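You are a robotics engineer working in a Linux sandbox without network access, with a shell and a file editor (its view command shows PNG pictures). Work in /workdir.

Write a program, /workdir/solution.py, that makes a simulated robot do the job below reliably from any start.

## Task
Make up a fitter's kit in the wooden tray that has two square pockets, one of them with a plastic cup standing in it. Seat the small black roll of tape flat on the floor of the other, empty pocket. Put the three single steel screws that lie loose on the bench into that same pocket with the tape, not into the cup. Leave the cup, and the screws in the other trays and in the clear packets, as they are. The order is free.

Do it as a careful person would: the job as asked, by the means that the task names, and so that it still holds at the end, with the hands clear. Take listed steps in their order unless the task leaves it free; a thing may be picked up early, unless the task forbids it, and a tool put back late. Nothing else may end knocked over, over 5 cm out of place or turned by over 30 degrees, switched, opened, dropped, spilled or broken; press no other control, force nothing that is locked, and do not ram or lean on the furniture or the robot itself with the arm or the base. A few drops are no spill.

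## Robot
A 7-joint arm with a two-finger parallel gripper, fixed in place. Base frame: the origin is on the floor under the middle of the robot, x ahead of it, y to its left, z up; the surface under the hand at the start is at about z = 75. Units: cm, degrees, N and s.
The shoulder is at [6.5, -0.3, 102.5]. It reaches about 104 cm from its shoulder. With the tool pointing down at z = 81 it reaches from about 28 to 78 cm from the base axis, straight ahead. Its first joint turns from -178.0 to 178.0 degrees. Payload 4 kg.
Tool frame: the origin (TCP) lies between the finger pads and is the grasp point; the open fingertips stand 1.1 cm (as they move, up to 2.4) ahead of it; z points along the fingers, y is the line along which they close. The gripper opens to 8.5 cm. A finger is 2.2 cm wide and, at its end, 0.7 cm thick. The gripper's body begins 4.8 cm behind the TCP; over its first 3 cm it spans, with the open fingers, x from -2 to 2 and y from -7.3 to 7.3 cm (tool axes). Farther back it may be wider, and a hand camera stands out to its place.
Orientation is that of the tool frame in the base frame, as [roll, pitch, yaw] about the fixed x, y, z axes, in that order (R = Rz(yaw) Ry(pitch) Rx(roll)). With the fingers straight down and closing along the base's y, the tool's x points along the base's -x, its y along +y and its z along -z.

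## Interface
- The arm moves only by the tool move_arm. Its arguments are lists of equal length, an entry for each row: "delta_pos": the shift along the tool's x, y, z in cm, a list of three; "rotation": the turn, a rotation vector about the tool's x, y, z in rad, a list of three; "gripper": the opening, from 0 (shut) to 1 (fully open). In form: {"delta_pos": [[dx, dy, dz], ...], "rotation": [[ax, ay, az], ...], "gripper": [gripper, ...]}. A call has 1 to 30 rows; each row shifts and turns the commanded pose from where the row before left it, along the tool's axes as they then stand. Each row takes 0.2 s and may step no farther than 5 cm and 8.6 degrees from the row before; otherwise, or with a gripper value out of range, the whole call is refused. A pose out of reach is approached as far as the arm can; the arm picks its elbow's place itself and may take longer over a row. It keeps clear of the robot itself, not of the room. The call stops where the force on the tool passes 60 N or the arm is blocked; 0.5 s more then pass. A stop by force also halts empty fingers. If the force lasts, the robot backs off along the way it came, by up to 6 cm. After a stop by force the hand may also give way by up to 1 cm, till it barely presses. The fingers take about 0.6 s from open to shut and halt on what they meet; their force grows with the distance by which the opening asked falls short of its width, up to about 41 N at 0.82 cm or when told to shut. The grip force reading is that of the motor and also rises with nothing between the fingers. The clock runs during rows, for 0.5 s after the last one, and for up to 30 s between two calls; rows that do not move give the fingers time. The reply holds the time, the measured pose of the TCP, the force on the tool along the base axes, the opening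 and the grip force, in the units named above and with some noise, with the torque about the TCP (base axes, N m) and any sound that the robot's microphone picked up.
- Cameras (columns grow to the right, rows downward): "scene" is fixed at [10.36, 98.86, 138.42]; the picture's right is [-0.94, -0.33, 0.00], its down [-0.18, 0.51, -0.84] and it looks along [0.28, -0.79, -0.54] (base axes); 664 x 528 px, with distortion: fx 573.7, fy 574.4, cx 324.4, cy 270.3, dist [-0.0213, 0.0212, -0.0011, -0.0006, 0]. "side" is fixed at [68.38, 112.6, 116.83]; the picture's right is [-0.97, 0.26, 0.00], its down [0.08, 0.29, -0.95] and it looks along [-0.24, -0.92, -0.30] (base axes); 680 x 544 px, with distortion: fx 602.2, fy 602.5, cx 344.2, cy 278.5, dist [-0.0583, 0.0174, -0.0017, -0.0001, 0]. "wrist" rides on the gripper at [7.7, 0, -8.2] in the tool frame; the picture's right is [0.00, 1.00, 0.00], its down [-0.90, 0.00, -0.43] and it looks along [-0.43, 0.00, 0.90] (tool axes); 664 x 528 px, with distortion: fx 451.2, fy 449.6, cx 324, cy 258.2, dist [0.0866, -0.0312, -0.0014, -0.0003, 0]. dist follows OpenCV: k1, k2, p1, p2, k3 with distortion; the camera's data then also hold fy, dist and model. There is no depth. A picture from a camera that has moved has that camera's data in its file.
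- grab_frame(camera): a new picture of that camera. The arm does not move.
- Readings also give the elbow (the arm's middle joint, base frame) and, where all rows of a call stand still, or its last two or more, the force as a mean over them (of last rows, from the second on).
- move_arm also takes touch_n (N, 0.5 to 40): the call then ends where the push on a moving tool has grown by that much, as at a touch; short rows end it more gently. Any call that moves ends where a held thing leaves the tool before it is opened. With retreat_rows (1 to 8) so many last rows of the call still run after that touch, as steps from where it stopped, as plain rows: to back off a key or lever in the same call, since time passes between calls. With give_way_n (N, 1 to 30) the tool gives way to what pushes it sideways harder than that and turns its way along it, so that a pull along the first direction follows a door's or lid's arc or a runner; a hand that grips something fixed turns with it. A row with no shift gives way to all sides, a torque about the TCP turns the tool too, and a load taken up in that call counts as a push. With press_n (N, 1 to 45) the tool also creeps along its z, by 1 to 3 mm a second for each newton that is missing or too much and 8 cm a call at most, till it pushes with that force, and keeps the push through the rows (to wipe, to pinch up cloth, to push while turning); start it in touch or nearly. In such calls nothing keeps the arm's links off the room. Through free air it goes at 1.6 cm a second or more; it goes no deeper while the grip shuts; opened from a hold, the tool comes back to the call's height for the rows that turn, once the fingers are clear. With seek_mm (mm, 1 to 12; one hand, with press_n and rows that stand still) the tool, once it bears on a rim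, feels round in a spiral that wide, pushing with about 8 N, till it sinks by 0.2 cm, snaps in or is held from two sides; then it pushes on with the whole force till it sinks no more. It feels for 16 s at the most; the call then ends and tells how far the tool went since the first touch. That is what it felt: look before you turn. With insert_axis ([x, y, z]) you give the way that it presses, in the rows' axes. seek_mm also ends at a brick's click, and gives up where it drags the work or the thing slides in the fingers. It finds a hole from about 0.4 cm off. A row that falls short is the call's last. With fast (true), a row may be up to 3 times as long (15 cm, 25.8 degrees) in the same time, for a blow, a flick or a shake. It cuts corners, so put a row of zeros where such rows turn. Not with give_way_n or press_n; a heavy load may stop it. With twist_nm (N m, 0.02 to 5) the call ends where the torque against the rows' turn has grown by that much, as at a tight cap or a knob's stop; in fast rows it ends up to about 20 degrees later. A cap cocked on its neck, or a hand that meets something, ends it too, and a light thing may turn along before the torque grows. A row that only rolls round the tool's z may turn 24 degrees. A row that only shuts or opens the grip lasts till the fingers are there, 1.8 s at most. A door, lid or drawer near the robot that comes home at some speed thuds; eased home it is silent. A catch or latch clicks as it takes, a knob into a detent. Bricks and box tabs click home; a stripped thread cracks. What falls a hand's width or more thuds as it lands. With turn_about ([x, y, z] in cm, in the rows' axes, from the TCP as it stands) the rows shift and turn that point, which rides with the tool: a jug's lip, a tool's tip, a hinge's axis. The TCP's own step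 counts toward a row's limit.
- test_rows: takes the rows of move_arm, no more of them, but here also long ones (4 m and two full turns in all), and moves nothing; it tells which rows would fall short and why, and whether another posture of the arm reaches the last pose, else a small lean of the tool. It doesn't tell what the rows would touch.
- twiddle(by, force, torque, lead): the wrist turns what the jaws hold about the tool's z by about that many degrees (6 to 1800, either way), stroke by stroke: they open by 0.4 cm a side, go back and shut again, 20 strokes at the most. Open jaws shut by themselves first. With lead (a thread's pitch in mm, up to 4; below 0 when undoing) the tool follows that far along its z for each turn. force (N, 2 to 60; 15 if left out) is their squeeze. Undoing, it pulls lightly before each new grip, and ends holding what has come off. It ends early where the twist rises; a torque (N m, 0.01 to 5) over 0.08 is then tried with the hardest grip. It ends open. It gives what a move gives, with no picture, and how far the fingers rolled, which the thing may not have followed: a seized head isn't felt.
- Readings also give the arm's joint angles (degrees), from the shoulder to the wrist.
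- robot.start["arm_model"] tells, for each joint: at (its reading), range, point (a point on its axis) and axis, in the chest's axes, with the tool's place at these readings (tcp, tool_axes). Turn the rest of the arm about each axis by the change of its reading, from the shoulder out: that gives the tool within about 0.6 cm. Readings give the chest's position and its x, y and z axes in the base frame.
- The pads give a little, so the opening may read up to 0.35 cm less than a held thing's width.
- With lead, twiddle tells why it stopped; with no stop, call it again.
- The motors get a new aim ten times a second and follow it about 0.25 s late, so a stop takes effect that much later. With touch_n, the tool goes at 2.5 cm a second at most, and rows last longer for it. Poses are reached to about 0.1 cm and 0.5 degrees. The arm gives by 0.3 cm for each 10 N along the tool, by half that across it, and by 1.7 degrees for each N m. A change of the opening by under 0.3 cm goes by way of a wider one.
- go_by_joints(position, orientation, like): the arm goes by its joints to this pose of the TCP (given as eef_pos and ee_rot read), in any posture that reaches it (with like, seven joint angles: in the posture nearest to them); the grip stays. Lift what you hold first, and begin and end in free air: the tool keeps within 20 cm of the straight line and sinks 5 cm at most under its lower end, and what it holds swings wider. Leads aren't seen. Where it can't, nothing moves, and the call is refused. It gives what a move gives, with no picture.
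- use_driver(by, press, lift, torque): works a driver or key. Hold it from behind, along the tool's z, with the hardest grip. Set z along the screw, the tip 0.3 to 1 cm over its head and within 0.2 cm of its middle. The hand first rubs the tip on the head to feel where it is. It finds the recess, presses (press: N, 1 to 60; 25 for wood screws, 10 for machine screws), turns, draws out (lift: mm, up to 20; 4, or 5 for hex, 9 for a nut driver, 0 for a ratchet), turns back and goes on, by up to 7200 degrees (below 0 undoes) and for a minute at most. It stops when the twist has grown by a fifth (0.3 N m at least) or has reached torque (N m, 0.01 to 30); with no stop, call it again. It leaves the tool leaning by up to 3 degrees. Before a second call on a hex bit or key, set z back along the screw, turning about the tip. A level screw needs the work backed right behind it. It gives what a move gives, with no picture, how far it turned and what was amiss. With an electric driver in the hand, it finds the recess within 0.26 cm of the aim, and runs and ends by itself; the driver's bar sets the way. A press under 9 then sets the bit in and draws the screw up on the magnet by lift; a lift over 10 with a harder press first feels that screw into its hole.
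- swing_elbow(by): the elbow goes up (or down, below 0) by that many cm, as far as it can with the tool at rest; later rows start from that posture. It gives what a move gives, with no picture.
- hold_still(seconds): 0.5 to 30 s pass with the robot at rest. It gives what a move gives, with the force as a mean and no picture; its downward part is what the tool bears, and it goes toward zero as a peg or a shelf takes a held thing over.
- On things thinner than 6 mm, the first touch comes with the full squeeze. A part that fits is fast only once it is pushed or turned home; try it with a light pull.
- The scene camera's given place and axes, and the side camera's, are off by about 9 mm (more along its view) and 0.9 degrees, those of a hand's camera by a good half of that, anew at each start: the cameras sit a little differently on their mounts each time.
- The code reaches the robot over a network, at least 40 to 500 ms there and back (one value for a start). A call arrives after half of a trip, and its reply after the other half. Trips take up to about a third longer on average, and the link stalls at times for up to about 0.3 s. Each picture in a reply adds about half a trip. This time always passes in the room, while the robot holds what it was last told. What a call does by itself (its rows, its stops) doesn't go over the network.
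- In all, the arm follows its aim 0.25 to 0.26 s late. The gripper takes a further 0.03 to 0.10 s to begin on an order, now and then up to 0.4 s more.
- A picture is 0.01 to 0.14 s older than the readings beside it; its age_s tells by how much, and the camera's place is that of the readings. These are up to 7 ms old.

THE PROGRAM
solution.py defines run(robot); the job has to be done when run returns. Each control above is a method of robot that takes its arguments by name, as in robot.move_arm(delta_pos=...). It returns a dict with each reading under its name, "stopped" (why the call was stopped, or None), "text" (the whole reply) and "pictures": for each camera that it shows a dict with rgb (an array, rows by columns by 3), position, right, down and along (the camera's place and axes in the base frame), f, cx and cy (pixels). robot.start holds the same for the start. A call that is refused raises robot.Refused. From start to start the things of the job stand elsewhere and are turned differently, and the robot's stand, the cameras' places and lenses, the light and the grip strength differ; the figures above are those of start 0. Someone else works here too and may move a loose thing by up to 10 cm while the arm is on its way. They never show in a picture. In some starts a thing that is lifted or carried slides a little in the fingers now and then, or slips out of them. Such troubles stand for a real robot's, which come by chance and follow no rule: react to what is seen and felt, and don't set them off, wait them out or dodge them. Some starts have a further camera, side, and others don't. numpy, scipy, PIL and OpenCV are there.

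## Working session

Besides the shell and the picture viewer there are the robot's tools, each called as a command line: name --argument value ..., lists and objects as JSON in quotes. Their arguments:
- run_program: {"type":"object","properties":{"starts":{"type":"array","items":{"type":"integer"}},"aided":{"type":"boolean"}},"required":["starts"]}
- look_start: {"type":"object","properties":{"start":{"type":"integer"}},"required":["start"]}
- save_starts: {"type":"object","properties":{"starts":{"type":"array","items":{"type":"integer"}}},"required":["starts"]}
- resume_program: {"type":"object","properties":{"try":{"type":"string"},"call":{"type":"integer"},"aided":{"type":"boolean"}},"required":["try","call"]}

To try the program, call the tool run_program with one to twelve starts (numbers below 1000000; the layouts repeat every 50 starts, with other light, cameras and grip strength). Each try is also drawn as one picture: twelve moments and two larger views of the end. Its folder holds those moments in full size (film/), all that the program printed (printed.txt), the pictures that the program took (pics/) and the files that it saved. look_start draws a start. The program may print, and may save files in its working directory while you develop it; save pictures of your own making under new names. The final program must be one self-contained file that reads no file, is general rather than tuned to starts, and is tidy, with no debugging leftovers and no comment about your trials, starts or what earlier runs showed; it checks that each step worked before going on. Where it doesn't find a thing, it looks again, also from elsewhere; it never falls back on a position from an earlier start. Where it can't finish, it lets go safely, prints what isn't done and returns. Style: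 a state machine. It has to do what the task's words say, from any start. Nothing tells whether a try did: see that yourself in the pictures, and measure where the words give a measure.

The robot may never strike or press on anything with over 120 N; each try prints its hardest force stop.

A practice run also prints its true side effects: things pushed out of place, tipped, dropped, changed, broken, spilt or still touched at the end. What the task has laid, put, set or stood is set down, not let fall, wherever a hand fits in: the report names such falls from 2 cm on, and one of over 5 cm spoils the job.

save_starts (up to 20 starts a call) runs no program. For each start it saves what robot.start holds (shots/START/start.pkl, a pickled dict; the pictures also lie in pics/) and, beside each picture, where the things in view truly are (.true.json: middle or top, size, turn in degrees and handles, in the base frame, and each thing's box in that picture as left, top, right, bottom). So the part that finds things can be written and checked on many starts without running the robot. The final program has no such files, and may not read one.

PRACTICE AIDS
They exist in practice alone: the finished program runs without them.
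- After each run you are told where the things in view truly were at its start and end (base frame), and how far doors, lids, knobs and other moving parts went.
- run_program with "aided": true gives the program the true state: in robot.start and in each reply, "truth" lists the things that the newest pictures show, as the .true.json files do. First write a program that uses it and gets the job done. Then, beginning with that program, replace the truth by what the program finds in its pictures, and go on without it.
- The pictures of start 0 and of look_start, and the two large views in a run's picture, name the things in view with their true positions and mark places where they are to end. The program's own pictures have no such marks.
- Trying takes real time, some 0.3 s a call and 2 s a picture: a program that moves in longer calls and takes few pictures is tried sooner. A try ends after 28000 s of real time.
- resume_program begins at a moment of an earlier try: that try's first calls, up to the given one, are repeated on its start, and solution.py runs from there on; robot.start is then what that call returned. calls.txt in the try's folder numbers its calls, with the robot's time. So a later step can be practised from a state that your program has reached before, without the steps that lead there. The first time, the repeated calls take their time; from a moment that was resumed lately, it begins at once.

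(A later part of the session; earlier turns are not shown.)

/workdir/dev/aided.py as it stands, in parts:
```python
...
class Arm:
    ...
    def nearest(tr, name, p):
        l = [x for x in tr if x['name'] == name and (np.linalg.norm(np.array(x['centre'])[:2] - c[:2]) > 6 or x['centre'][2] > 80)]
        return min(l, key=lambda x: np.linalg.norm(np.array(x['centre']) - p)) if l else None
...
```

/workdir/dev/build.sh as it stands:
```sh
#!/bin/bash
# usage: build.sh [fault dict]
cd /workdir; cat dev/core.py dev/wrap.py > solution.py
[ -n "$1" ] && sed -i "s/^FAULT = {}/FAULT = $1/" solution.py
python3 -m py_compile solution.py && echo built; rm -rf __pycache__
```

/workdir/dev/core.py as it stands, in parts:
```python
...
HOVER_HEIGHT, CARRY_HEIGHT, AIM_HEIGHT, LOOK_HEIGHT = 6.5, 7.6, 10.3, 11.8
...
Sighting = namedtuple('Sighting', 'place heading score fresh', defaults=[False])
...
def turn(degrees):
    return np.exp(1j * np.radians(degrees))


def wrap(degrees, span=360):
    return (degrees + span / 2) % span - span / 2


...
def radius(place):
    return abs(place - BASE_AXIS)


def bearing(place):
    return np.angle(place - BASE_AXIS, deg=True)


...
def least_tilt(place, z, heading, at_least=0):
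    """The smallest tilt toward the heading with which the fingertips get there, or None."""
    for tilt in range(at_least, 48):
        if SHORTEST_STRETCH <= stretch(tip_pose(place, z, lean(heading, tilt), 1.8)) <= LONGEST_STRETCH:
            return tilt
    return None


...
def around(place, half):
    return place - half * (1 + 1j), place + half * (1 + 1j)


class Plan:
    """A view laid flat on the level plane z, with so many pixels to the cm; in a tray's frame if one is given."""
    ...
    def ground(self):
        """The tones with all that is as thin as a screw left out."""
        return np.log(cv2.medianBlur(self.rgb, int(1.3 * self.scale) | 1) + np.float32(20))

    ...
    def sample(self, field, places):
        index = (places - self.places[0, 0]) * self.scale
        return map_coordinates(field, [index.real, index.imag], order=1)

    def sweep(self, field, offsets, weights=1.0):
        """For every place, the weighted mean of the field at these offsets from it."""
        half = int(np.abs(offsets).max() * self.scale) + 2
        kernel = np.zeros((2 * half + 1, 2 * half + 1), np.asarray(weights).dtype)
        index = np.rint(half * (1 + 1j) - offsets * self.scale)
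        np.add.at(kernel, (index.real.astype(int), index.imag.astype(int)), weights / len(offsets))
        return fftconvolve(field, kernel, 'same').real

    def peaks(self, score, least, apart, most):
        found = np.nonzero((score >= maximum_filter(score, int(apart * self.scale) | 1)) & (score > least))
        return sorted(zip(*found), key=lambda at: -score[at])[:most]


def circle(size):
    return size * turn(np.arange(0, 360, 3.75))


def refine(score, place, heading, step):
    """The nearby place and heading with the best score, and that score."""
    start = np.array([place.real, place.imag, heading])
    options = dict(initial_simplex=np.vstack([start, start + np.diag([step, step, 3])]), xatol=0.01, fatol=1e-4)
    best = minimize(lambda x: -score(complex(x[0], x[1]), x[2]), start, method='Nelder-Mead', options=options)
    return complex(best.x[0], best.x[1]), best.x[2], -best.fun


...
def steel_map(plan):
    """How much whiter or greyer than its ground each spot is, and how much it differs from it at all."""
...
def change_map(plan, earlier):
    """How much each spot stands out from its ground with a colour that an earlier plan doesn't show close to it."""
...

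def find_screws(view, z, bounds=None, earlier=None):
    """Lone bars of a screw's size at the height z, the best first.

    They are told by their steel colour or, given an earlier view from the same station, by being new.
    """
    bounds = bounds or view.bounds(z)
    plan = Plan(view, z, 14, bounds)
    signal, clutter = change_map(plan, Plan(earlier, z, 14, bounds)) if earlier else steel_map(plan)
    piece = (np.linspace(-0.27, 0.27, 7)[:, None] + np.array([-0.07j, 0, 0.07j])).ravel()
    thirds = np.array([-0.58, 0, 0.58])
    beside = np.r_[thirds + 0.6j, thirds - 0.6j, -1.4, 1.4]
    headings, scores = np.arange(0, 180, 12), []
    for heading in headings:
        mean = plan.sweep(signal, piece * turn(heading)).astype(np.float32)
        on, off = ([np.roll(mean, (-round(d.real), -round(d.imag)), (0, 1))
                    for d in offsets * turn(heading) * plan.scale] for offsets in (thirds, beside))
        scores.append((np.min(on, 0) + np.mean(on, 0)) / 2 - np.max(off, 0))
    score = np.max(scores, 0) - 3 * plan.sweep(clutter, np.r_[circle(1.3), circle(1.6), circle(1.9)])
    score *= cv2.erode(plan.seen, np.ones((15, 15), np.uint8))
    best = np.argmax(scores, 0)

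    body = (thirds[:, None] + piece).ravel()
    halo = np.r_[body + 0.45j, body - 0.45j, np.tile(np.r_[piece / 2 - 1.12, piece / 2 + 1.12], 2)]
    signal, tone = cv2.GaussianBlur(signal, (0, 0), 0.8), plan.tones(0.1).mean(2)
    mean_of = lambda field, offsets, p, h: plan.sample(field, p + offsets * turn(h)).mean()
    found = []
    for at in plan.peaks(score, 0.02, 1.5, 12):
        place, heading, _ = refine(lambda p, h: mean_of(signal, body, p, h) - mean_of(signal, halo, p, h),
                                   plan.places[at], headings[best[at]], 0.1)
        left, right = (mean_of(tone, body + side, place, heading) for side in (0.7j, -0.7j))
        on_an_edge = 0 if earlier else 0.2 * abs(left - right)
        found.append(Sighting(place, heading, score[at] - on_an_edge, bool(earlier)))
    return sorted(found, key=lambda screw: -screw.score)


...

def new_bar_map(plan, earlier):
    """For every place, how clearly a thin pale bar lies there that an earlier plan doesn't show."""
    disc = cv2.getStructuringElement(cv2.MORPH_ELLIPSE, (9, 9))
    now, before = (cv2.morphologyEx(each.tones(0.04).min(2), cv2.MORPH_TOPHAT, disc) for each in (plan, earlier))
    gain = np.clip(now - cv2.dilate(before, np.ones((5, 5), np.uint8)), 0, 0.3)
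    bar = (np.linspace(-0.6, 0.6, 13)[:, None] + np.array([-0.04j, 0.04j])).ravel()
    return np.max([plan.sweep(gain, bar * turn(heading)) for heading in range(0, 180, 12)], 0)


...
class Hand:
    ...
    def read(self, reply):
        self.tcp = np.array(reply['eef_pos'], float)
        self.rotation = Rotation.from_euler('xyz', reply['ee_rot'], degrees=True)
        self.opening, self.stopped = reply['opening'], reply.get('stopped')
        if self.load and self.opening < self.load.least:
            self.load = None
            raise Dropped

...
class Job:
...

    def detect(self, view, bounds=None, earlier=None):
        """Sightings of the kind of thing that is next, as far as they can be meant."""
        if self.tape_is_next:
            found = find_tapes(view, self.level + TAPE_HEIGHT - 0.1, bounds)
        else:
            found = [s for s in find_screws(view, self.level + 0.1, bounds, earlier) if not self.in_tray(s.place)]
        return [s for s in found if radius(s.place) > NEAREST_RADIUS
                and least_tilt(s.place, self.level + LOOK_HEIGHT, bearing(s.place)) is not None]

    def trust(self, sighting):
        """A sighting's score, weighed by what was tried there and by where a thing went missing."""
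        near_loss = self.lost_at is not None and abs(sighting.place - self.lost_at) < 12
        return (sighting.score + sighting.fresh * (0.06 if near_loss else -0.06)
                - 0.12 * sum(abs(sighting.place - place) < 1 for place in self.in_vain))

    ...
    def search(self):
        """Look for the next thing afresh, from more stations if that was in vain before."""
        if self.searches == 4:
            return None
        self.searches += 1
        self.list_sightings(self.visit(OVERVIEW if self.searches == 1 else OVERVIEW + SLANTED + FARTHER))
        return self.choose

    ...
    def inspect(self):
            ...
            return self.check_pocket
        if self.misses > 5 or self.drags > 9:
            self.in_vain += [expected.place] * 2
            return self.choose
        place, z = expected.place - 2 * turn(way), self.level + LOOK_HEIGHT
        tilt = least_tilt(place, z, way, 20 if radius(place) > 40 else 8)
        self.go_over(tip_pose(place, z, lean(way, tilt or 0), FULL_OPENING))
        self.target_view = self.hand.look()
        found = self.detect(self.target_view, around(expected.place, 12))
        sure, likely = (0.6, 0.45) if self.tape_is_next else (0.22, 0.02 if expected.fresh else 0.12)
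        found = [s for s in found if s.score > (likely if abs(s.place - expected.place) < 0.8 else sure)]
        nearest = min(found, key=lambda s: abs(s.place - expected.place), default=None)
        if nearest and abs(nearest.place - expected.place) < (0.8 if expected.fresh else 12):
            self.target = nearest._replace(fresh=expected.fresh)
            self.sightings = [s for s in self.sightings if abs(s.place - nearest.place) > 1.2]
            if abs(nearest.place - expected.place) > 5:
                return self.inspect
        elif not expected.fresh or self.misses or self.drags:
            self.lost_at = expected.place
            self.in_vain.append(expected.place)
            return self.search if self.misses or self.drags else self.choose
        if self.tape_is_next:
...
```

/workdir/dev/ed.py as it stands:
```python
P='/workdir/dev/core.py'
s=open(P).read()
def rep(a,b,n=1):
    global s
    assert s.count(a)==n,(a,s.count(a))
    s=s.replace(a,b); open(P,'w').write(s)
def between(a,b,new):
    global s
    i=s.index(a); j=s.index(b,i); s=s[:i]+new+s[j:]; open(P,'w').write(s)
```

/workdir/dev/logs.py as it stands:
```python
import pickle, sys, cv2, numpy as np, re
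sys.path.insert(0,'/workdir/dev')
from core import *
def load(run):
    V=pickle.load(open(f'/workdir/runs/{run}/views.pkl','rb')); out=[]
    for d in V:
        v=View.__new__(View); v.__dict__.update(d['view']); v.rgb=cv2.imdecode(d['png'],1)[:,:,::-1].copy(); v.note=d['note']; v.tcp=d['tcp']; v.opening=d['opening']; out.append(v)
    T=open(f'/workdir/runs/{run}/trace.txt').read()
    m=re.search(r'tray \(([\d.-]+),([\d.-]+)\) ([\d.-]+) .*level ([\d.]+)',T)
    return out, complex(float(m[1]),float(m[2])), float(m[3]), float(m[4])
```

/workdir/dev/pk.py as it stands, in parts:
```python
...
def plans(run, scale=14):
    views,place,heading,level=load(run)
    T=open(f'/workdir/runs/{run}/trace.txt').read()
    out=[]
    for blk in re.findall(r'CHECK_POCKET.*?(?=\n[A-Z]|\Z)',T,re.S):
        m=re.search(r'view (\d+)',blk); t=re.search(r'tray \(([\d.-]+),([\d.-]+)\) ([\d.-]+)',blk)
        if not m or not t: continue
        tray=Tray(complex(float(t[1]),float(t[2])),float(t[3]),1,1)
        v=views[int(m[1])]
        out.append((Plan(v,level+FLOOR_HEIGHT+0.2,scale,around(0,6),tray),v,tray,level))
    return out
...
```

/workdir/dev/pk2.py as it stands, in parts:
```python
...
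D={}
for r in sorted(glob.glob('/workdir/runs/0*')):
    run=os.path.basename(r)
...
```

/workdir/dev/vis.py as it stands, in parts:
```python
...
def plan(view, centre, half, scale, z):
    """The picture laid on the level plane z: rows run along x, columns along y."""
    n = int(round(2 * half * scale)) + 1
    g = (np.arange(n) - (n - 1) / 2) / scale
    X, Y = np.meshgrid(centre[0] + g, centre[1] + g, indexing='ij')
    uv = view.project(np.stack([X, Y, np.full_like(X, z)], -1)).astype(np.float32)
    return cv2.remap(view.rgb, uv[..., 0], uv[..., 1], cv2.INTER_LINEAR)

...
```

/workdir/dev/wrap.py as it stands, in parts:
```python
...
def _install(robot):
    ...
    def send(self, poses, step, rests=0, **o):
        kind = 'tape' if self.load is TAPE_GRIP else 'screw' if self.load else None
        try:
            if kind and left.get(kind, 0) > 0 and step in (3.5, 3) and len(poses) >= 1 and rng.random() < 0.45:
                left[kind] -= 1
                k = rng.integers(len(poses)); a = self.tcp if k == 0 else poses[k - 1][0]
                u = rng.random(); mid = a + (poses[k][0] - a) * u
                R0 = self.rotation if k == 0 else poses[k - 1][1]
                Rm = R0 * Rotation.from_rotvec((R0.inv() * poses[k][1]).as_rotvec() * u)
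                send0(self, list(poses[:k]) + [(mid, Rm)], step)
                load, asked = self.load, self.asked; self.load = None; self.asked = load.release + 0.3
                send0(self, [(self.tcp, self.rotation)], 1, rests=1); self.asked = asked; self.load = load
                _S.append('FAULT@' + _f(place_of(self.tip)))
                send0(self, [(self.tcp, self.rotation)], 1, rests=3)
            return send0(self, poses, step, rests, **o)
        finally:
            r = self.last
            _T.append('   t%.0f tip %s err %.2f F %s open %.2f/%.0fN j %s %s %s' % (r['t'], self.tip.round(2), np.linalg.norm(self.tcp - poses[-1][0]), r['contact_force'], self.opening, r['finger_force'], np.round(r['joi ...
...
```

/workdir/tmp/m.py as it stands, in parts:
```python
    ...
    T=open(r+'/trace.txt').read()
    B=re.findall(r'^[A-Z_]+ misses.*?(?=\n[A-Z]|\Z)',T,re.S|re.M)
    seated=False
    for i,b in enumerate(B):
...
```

View /workdir/tmp/a.png

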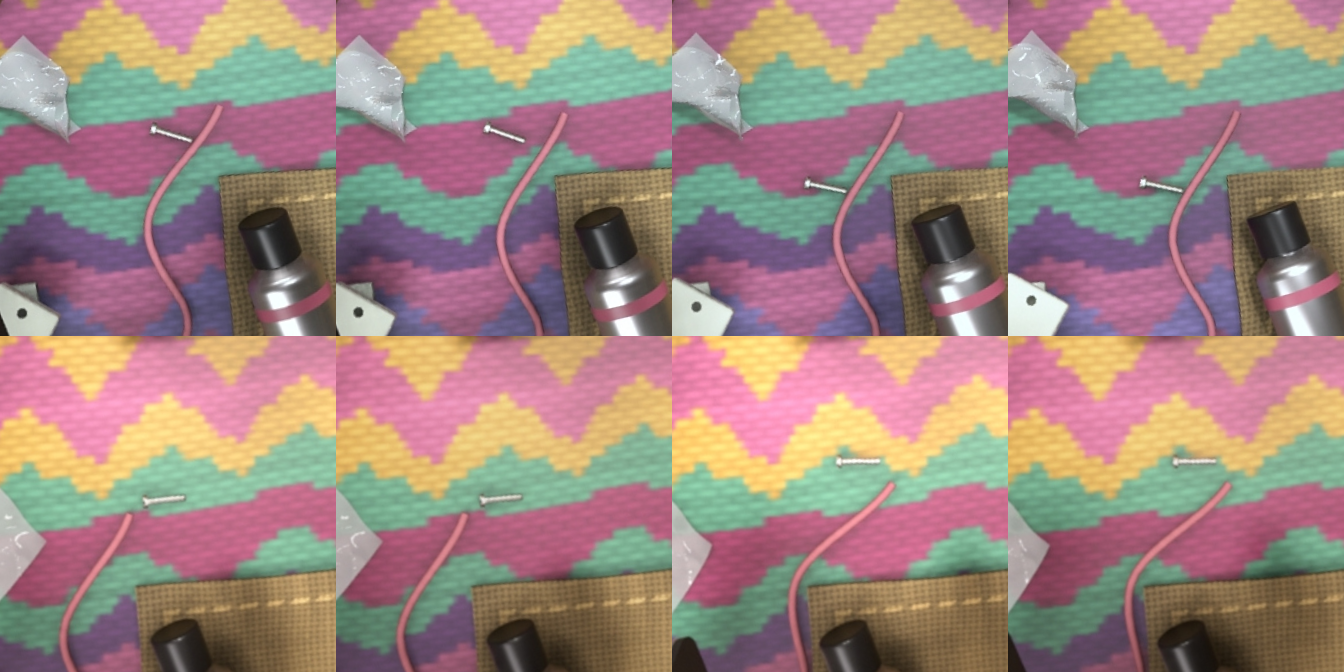

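```bash
cd /workdir; cat > tmp/e.py <<'E'
import sys; sys.path.insert(0,'/workdir/dev')
from ed import *
rep("def find_screws(view, z, bounds=None, earlier=None):","def find_screws(view, z, bounds=None, earlier=None, lone=True):")
rep('''    """Lone bars of a screw's size at the height z, the best first.
''','''    """Bars of a screw's size at the height z, the best first; with lone, clutter round them counts against them.
''')
rep("""    score = np.max(scores, 0) - 3 * plan.sweep(""","""    score = np.max(scores, 0) - 3 * lone * plan.sweep(""")
rep("""        on_an_edge = 0 if earlier else 0.2 * abs(left - right)
""","""        on_an_edge = 0.2 * abs(left - right) if lone and not earlier else 0
""")
E
python3 tmp/e.py; cat > tmp/t.py <<'E'
import sys,re,glob,os; sys.path.insert(0,'/workdir/dev')
from logs import *
tiles=[]
for r in sorted(glob.glob('/workdir/runs/0*')):
    run=os.path.basename(r)
    if int(run[:3])<18 or not os.path.exists(r+'/views.pkl'): continue
    T=open(r+'/trace.txt').read()
    B=[b for b in re.findall(r'^INSPECT misses.*?(?=\n[A-Z]|\Z)',T,re.S|re.M)]
    views=None
    for b in B:
        m=re.search(r'target \(([\d.-]+),([\d.-]+)\) (\S+) s([\d.]+) (\*?)',b); v=re.search(r'view (\d+)',b)
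        if not m or not v or (float(m[4])>0.24 and not m[5]) or float(m[4])>0.8: continue
        if views is None: views,_,_,level=load(run)
        c=complex(float(m[1]),float(m[2])); V=views[int(v[1])]
        f=[s for s in find_screws(V,level+0.1,around(c,6),lone=False) if abs(s.place-c)<3][:2]
        P=Plan(V,level+0.1,20,around(c,3.5)); im=P.rgb.copy()
        for s in f:
            q=(s.place-P.places[0,0])*20; cv2.circle(im,(int(q.imag),int(q.real)),22,(255,0,0) if s is f[0] else (0,0,255),1)
        im=np.ascontiguousarray(im[:140,:140][::-1,::-1]); im=np.vstack([im,np.zeros((28,140,3),np.uint8)])
        cv2.putText(im,run.replace('_start',':')+' '+m[4]+m[5],(2,152),0,0.4,(255,255,255),1); cv2.putText(im,' '.join('%.2f'%s.score for s in f),(2,165),0,0.45,(255,255,0),1)
        tiles.append(im)
print(len(tiles))
while len(tiles)%10: tiles.append(tiles[0]*0)
cv2.imwrite('tmp/a.png',np.vstack([np.hstack(tiles[i:i+10]) for i in range(0,len(tiles),10)])[:,:,::-1])
E
python3 tmp/t.py; rm -rf dev/__pycache__
```

```text
80
```

View /workdir/tmp/a.png

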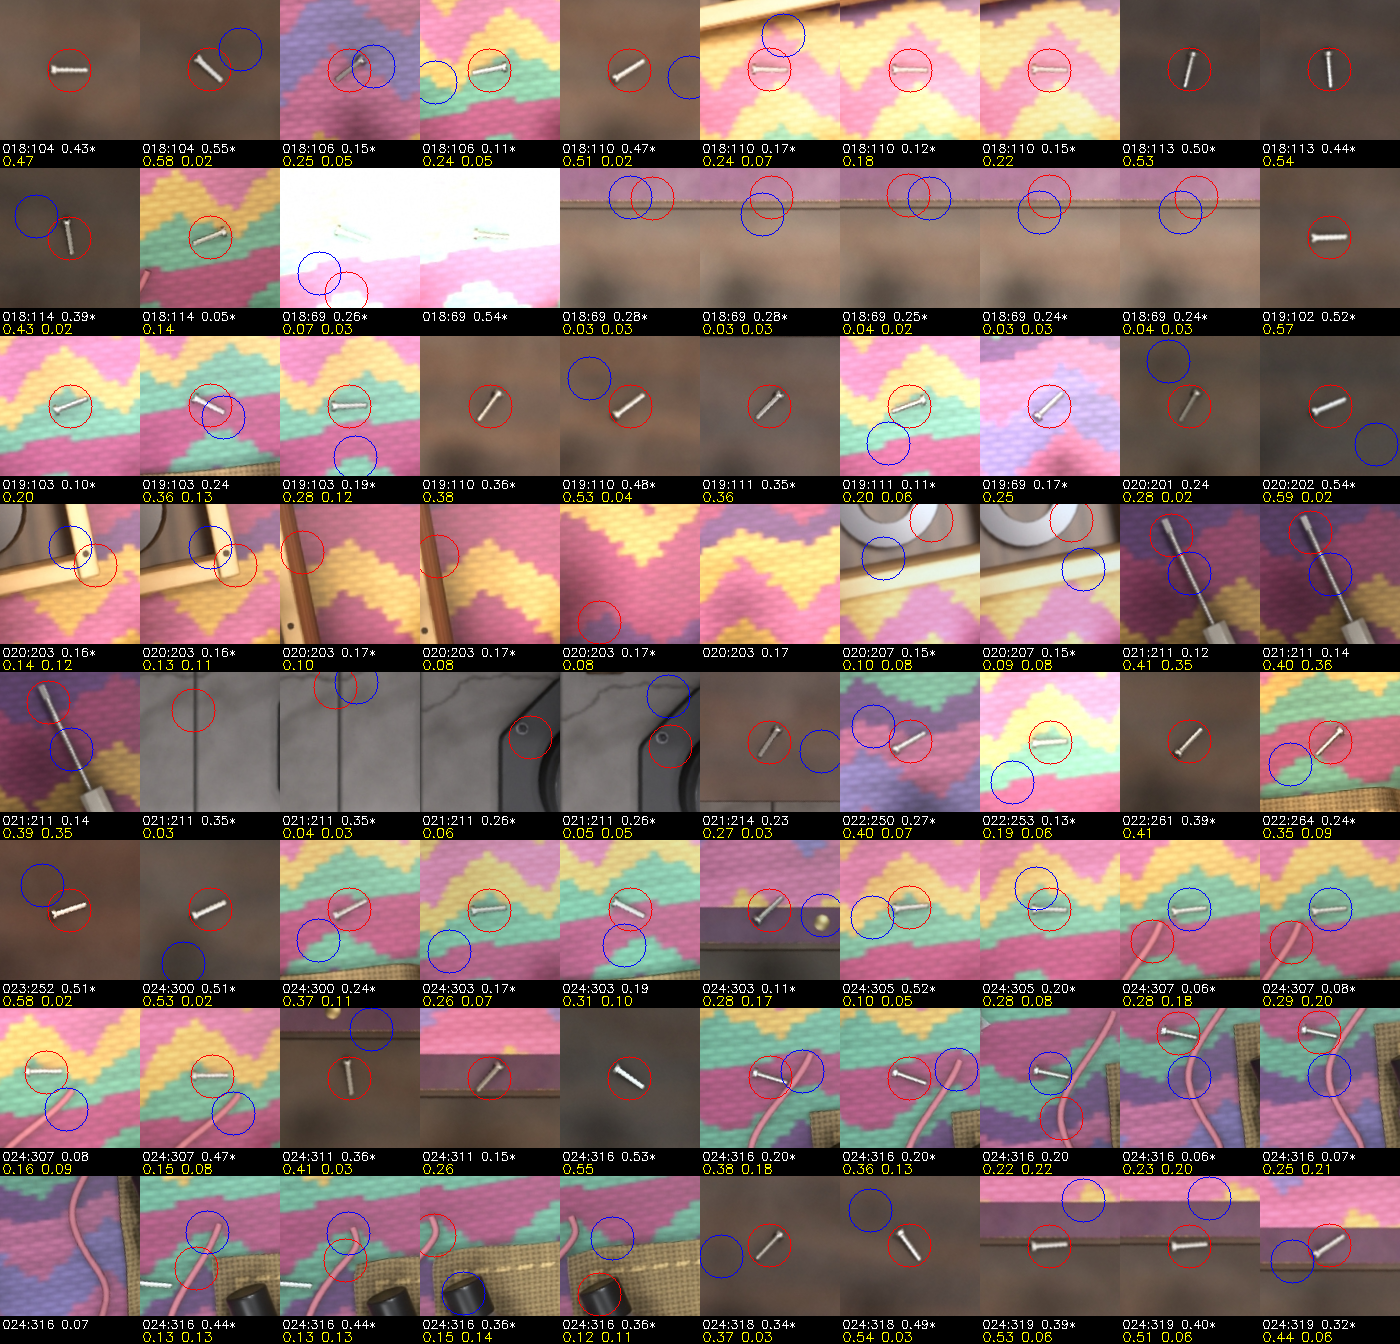

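```bash
cd /workdir; cat > tmp/e.py <<'E'
import sys; sys.path.insert(0,'/workdir/dev')
from ed import *
between("def find_screws","def new_bar_map",'''def find_screws(view, z, bounds=None, earlier=None, lone=True):
    """Bars of a screw's size at the height z, the best first.

    They are told by their steel colour or, given an earlier view from the same station, by being new.
    They must lie clear of other things or, if they need not be lone, be without any tint, which takes a close view.
    """
    bounds = bounds or view.bounds(z)
    plan = Plan(view, z, 14, bounds)
    signal, clutter = change_map(plan, Plan(earlier, z, 14, bounds)) if earlier else steel_map(plan)
    if not lone:
        signal *= np.clip(2.5 - 5 * np.ptp(plan.tones(0.035), axis=2), 0, 1)
    piece = (np.linspace(-0.27, 0.27, 7)[:, None] + np.array([-0.07j, 0, 0.07j])).ravel()
    thirds = np.array([-0.58, 0, 0.58])
    beside = np.r_[thirds + 0.6j, thirds - 0.6j, -1.4, 1.4]
    headings, scores = np.arange(0, 180, 12), []
    for heading in headings:
        mean = plan.sweep(signal, piece * turn(heading)).astype(np.float32)
        on, off = ([np.roll(mean, (-round(d.real), -round(d.imag)), (0, 1))
                    for d in offsets * turn(heading) * plan.scale] for offsets in (thirds, beside))
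        scores.append((np.min(on, 0) + np.mean(on, 0)) / 2 - np.max(off, 0))
    score = np.max(scores, 0) - 3 * lone * plan.sweep(clutter, np.r_[circle(1.3), circle(1.6), circle(1.9)])
    score *= cv2.erode(plan.seen, np.ones((15, 15), np.uint8))
    best = np.argmax(scores, 0)

    body = (thirds[:, None] + piece).ravel()
    halo = np.r_[body + 0.45j, body - 0.45j, np.tile(np.r_[piece / 2 - 1.12, piece / 2 + 1.12], 2)]
    signal, tone = cv2.GaussianBlur(signal, (0, 0), 0.8), plan.tones(0.1).mean(2)
    mean_of = lambda field, offsets, p, h: plan.sample(field, p + offsets * turn(h)).mean()
    found = []
    for at in plan.peaks(score, 0.02, 1.5, 12):
        place, heading, _ = refine(lambda p, h: mean_of(signal, body, p, h) - mean_of(signal, halo, p, h),
                                   plan.places[at], headings[best[at]], 0.1)
        left, right = (mean_of(tone, body + side, place, heading) for side in (0.7j, -0.7j))
        on_an_edge = 0.2 * abs(left - right) if lone and not earlier else 0
        found.append(Sighting(place, heading, score[at] - on_an_edge, bool(earlier)))
    return sorted(found, key=lambda screw: -screw.score)


def rate_lanes(view, level, place, headings, length):
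    """For each heading, how much of a lane through the place, and of its end, doesn't look like open ground."""
    plan = Plan(view, level, 8, around(place, length + 6))
    tones, distance = plan.tones(0.3), np.abs(plan.places - place)
    strange = np.abs(tones - np.median(tones[distance < 2], 0)).max(2) > 0.45
    thin = (np.abs(plan.tones(0.06) - plan.ground()).max(2) > 0.25) & (distance > 1.1)
    foreign = np.where(plan.seen, strange + 8 * thin, 0.3)
    lane = (np.arange(-length - 2, 3, 0.2)[:, None] + 1j * np.arange(-2.4, 2.5, 0.2)).ravel()
    parts = lane, lane[np.abs(lane + length) < 2.4]
    return [sum(plan.sample(foreign, place + part * turn(heading)).mean() for part in parts) for heading in headings]


''')
E
python3 tmp/e.py; python3 tmp/t.py; cat > tmp/t2.py <<'E'
import sys,re,glob,os; sys.path.insert(0,'/workdir/dev')
from logs import *
tiles=[]
for r in sorted(glob.glob('/workdir/runs/0*')):
    run=os.path.basename(r)
    if int(run[:3])<22 and run not in ('021_start216','020_start202','020_start203','018_start110') or not os.path.exists(r+'/views.pkl'): continue
    T=open(r+'/trace.txt').read()
    B=re.findall(r'^[A-Z_]+ misses.*?(?=\n[A-Z]|\Z)',T,re.S|re.M)
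    views=None
    for b,nx in zip(B,B[1:]):
        if not b.startswith('INSPECT') or not nx.startswith('DRAG') or 'drags 0' not in b: continue
        m=re.search(r'target \(([\d.-]+),([\d.-]+)\) (\S+) s([\d.]+) (\*?)',b); v=re.search(r'view (\d+)',b)
        if views is None: views,_,_,level=load(run)
        c=complex(float(m[1]),float(m[2])); V=views[int(v[1])]; way=bearing(c)
        length, widest = np.clip(radius(c) - 68.5, 2.5, 8), 45 if radius(c) > 67 else 180
        H=np.array([h for h in way+np.arange(-widest,widest+1,15) if least_tilt(c+3*turn(h),level+HOVER_HEIGHT,h) is not None])
        if not len(H): continue
        h=H[np.argmin(rate_lanes(V,level,c,H,length)+0.03*np.abs(radius(c-length*turn(H))-55))]
        P=Plan(V,level+0.1,10,around(c,10)); im=P.rgb.copy()
        q=[(p-P.places[0,0])*10 for p in (c+3*turn(h),c-length*turn(h))]
        cv2.arrowedLine(im,*[(int(a.imag),int(a.real)) for a in q],(255,0,0),1)
        im=np.ascontiguousarray(im[:200,:200][::-1,::-1]); cv2.putText(im,run.replace('_start',':'),(2,12),0,0.4,(255,255,255),1)
        tiles.append(im)
print(len(tiles))
while len(tiles)%7: tiles.append(tiles[0]*0)
cv2.imwrite('tmp/b.png',np.vstack([np.hstack(tiles[i:i+7]) for i in range(0,len(tiles),7)])[:,:,::-1])
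E
python3 tmp/t2.py; rm -rf dev/__pycache__
```

```text
80
28
```

View /workdir/tmp/a.png

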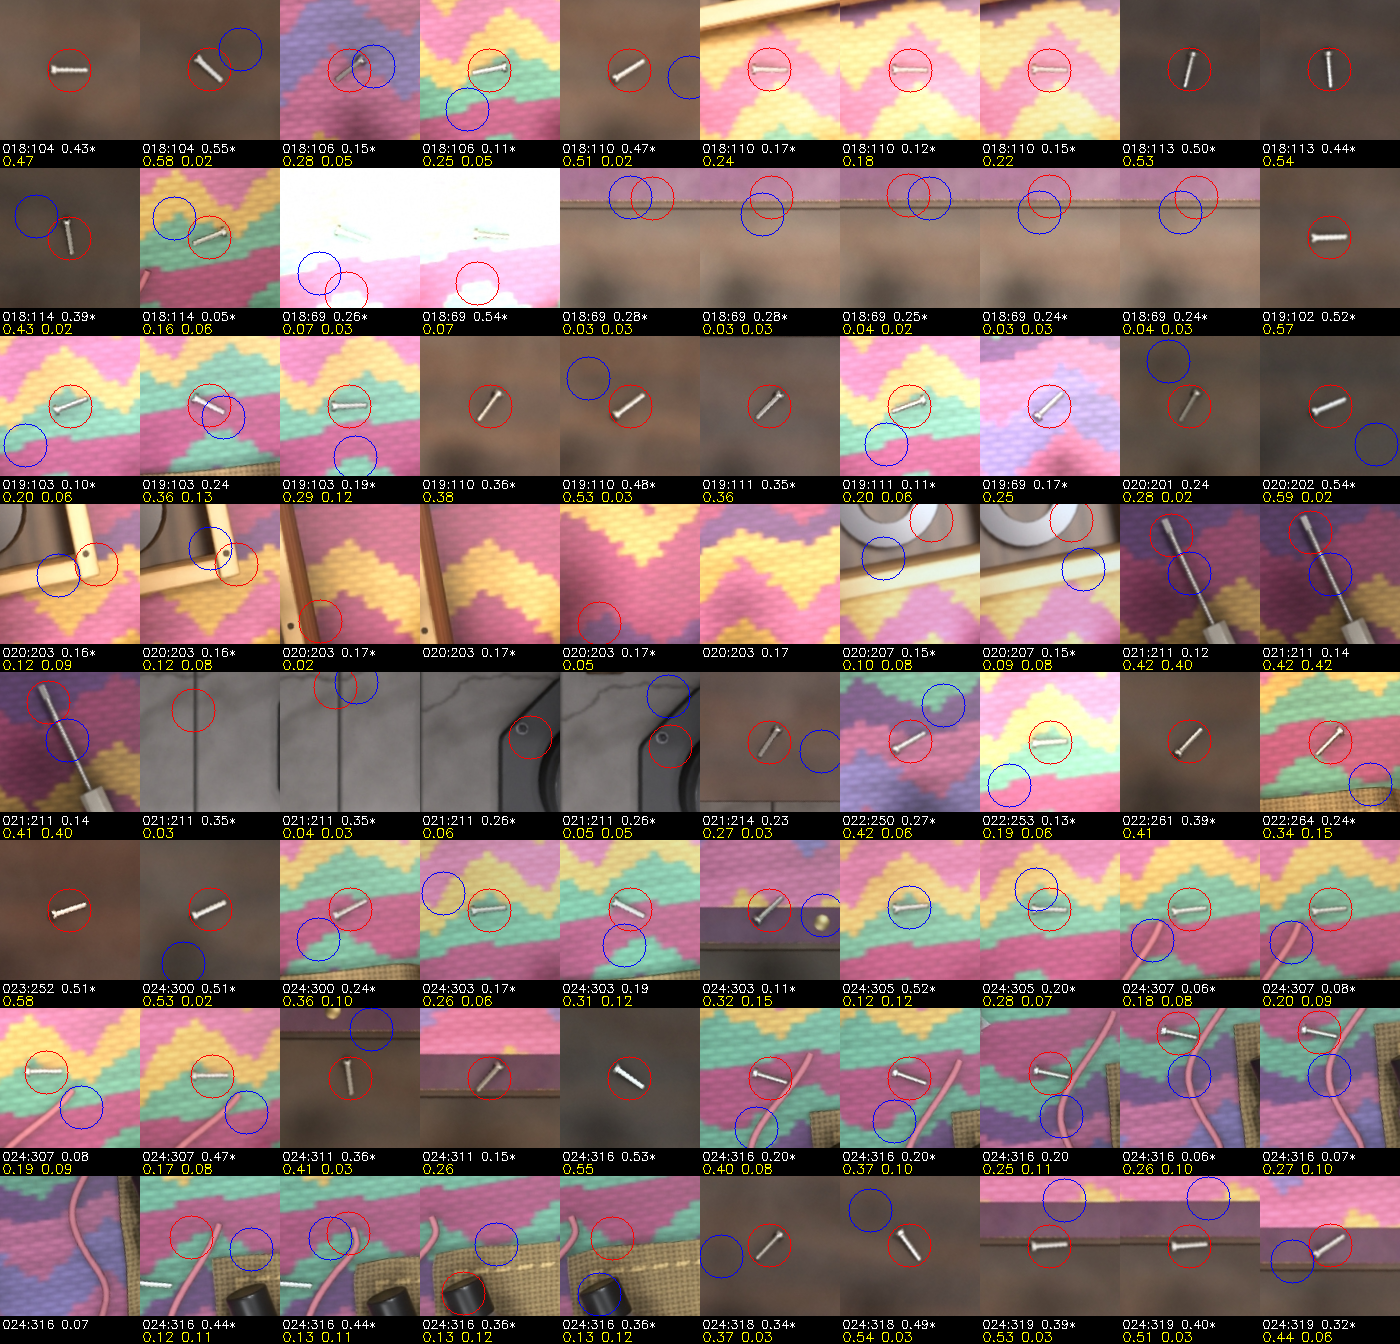

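View /workdir/tmp/b.png

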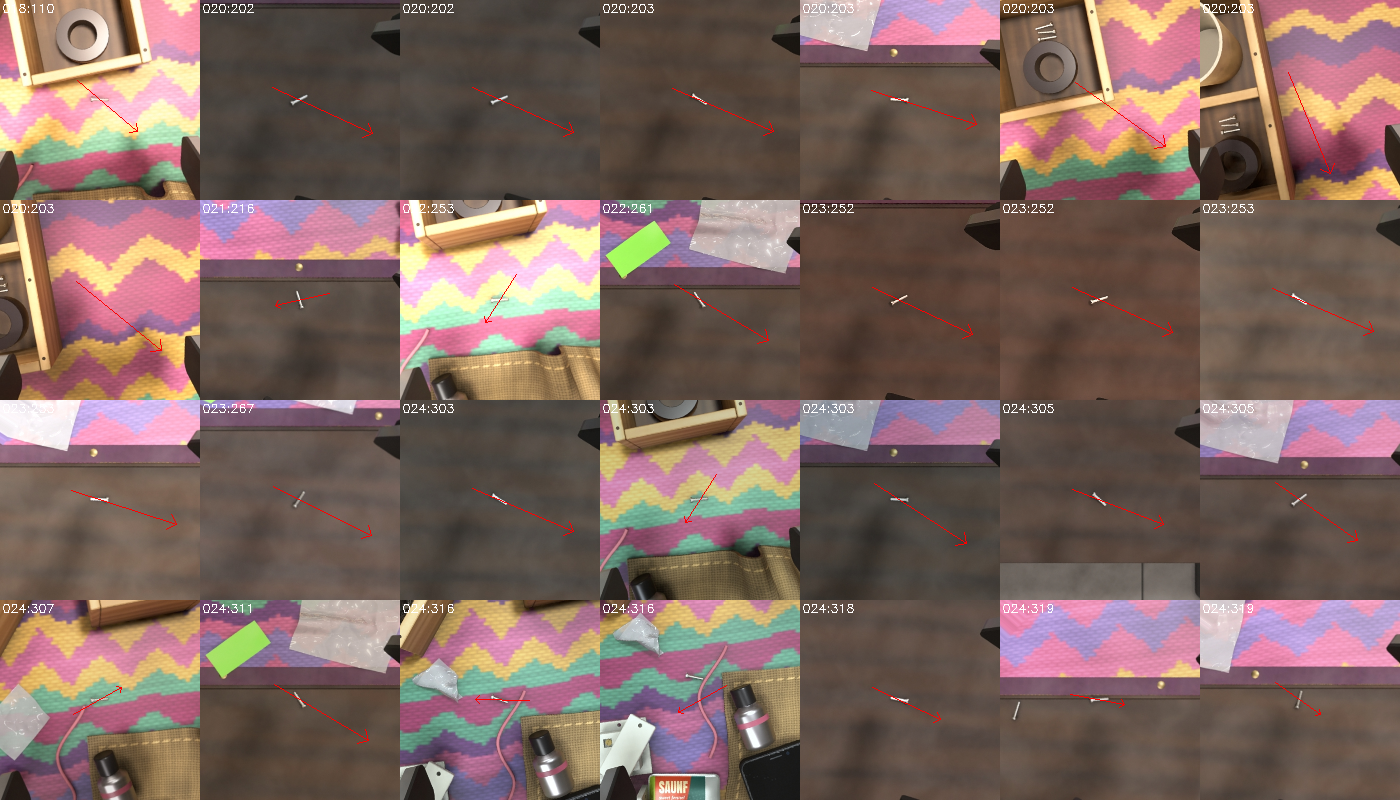

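```bash
cd /workdir; cat > tmp/e.py <<'E'
import sys; sys.path.insert(0,'/workdir/dev')
from ed import *
between("def rate_lanes","def new_bar_map",'''def rate_lanes(view, level, place, headings, length):
    """For each heading, how much of a lane through the place, and of its two ends, doesn't look like open ground."""
    plan = Plan(view, level, 8, around(place, length + 6))
    tones, distance = plan.tones(0.3), np.abs(plan.places - place)
    strange = np.where(plan.seen, np.abs(tones - np.median(tones[distance < 2], 0)).max(2) > 0.45, 0.3)
    thin = 8.0 * plan.seen * (np.abs(plan.tones(0.06) - plan.ground()).max(2) > 0.25) * (distance > 1.1)
    lane = (np.arange(-length - 2, 4, 0.2)[:, None] + 1j * np.arange(-2.4, 2.5, 0.2)).ravel()
    parts = [(strange + thin, lane), (strange + thin, lane[np.abs(lane + length) < 2.4]),
             (thin, lane[np.abs(lane - 2.4) < 1.5])]
    return [sum(plan.sample(field, place + part * turn(heading)).mean() for field, part in parts)
            for heading in headings]


''')
rep("    def detect(self, view, bounds=None, earlier=None):","    def detect(self, view, bounds=None, **options):")
rep("""find_screws(view, self.level + 0.1, bounds, earlier) if not""","""find_screws(view, self.level + 0.1, bounds, **options) if not""")
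rep("""    def trust(self, sighting):""",'''    def recognise(self, view, expected):
        """What a close view shows at or near the expected place, or None. A screw that has moved needn't be lone."""
        off = lambda sighting: abs(sighting.place - expected.place)

        def plausible(reach, likely, sure, **options):
            return [s for s in self.detect(view, around(expected.place, 12), **options)
                    if off(s) < reach and s.score > (likely if off(s) < 0.8 else sure)]

        if self.tape_is_next:
            return min(plausible(12, 0.45, 0.6), key=off, default=None)
        found = plausible(3 if expected.fresh else 12, 0.15, 0.22)
        if not found and (expected.fresh or self.misses or self.drags):
            found = plausible(3, 0.09, 0.16, lone=False)[:1]
        return min(found, key=off, default=None)

    def trust(self, sighting):''')
between("        found = self.detect(self.target_view","            self.target = nearest._replace","""        nearest = self.recognise(self.target_view, expected)
        if nearest:
""")
E
python3 tmp/e.py; python3 tmp/t2.py; rm -rf dev/__pycache__; awk 'length>120' dev/core.py; sed -n '/    def inspect/,/    def grip_tape/p' dev/core.py
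python3 - <<'E'
s=open('/workdir/dev/wrap.py').read()
if "left.get('late')" not in s:
    s=s.replace("""            if kind and left.get(kind, 0) > 0 and step in (3.5, 3) and len(poses) >= 1 and rng.random() < 0.45:
                left[kind] -= 1
                k = rng.integers(len(poses)); a""","""            late = kind == 'screw' and left.get('late') and step == 3.5 and len(poses) >= 3 and rng.random() < 0.7
            if late or kind and left.get(kind, 0) > 0 and step in (3.5, 3) and len(poses) >= 1 and rng.random() < 0.45:
                left['late' if late else kind] -= 1
                k = len(poses) - 1 - rng.integers(3) if late else rng.integers(len(poses)); a""")
    open('/workdir/dev/wrap.py','w').write(s)
E
dev/build.sh "dict(late=3)"
```

```text
28
    def inspect(self):
        """Measure the target from close above, and decide how to take it."""
        expected, way = self.target, bearing(self.target.place)
        if self.tape_is_next and self.in_pocket(expected.place):
            return self.check_pocket
        if self.misses > 5 or self.drags > 9:
            self.in_vain += [expected.place] * 2
            return self.choose
        place, z = expected.place - 2 * turn(way), self.level + LOOK_HEIGHT
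        tilt = least_tilt(place, z, way, 20 if radius(place) > 40 else 8)
        self.go_over(tip_pose(place, z, lean(way, tilt or 0), FULL_OPENING))
        self.target_view = self.hand.look()
        nearest = self.recognise(self.target_view, expected)
        if nearest:
            self.target = nearest._replace(fresh=expected.fresh)
            self.sightings = [s for s in self.sightings if abs(s.place - nearest.place) > 1.2]
            if abs(nearest.place - expected.place) > 5:
                return self.inspect
        elif not expected.fresh or self.misses or self.drags:
            self.lost_at = expected.place
            self.in_vain.append(expected.place)
            return self.search if self.misses or self.drags else self.choose
        if self.tape_is_next:
            return self.grip_tape
        too_far = least_tilt(self.target.place, self.level + HOVER_HEIGHT, way) != 0
        awkward = self.missed_at is not None and abs(self.target.place - self.missed_at) < 1
        return self.drag_screw if (too_far or awkward) and self.drags < 7 else self.pinch_screw

    def grip_tape(self):
built
```

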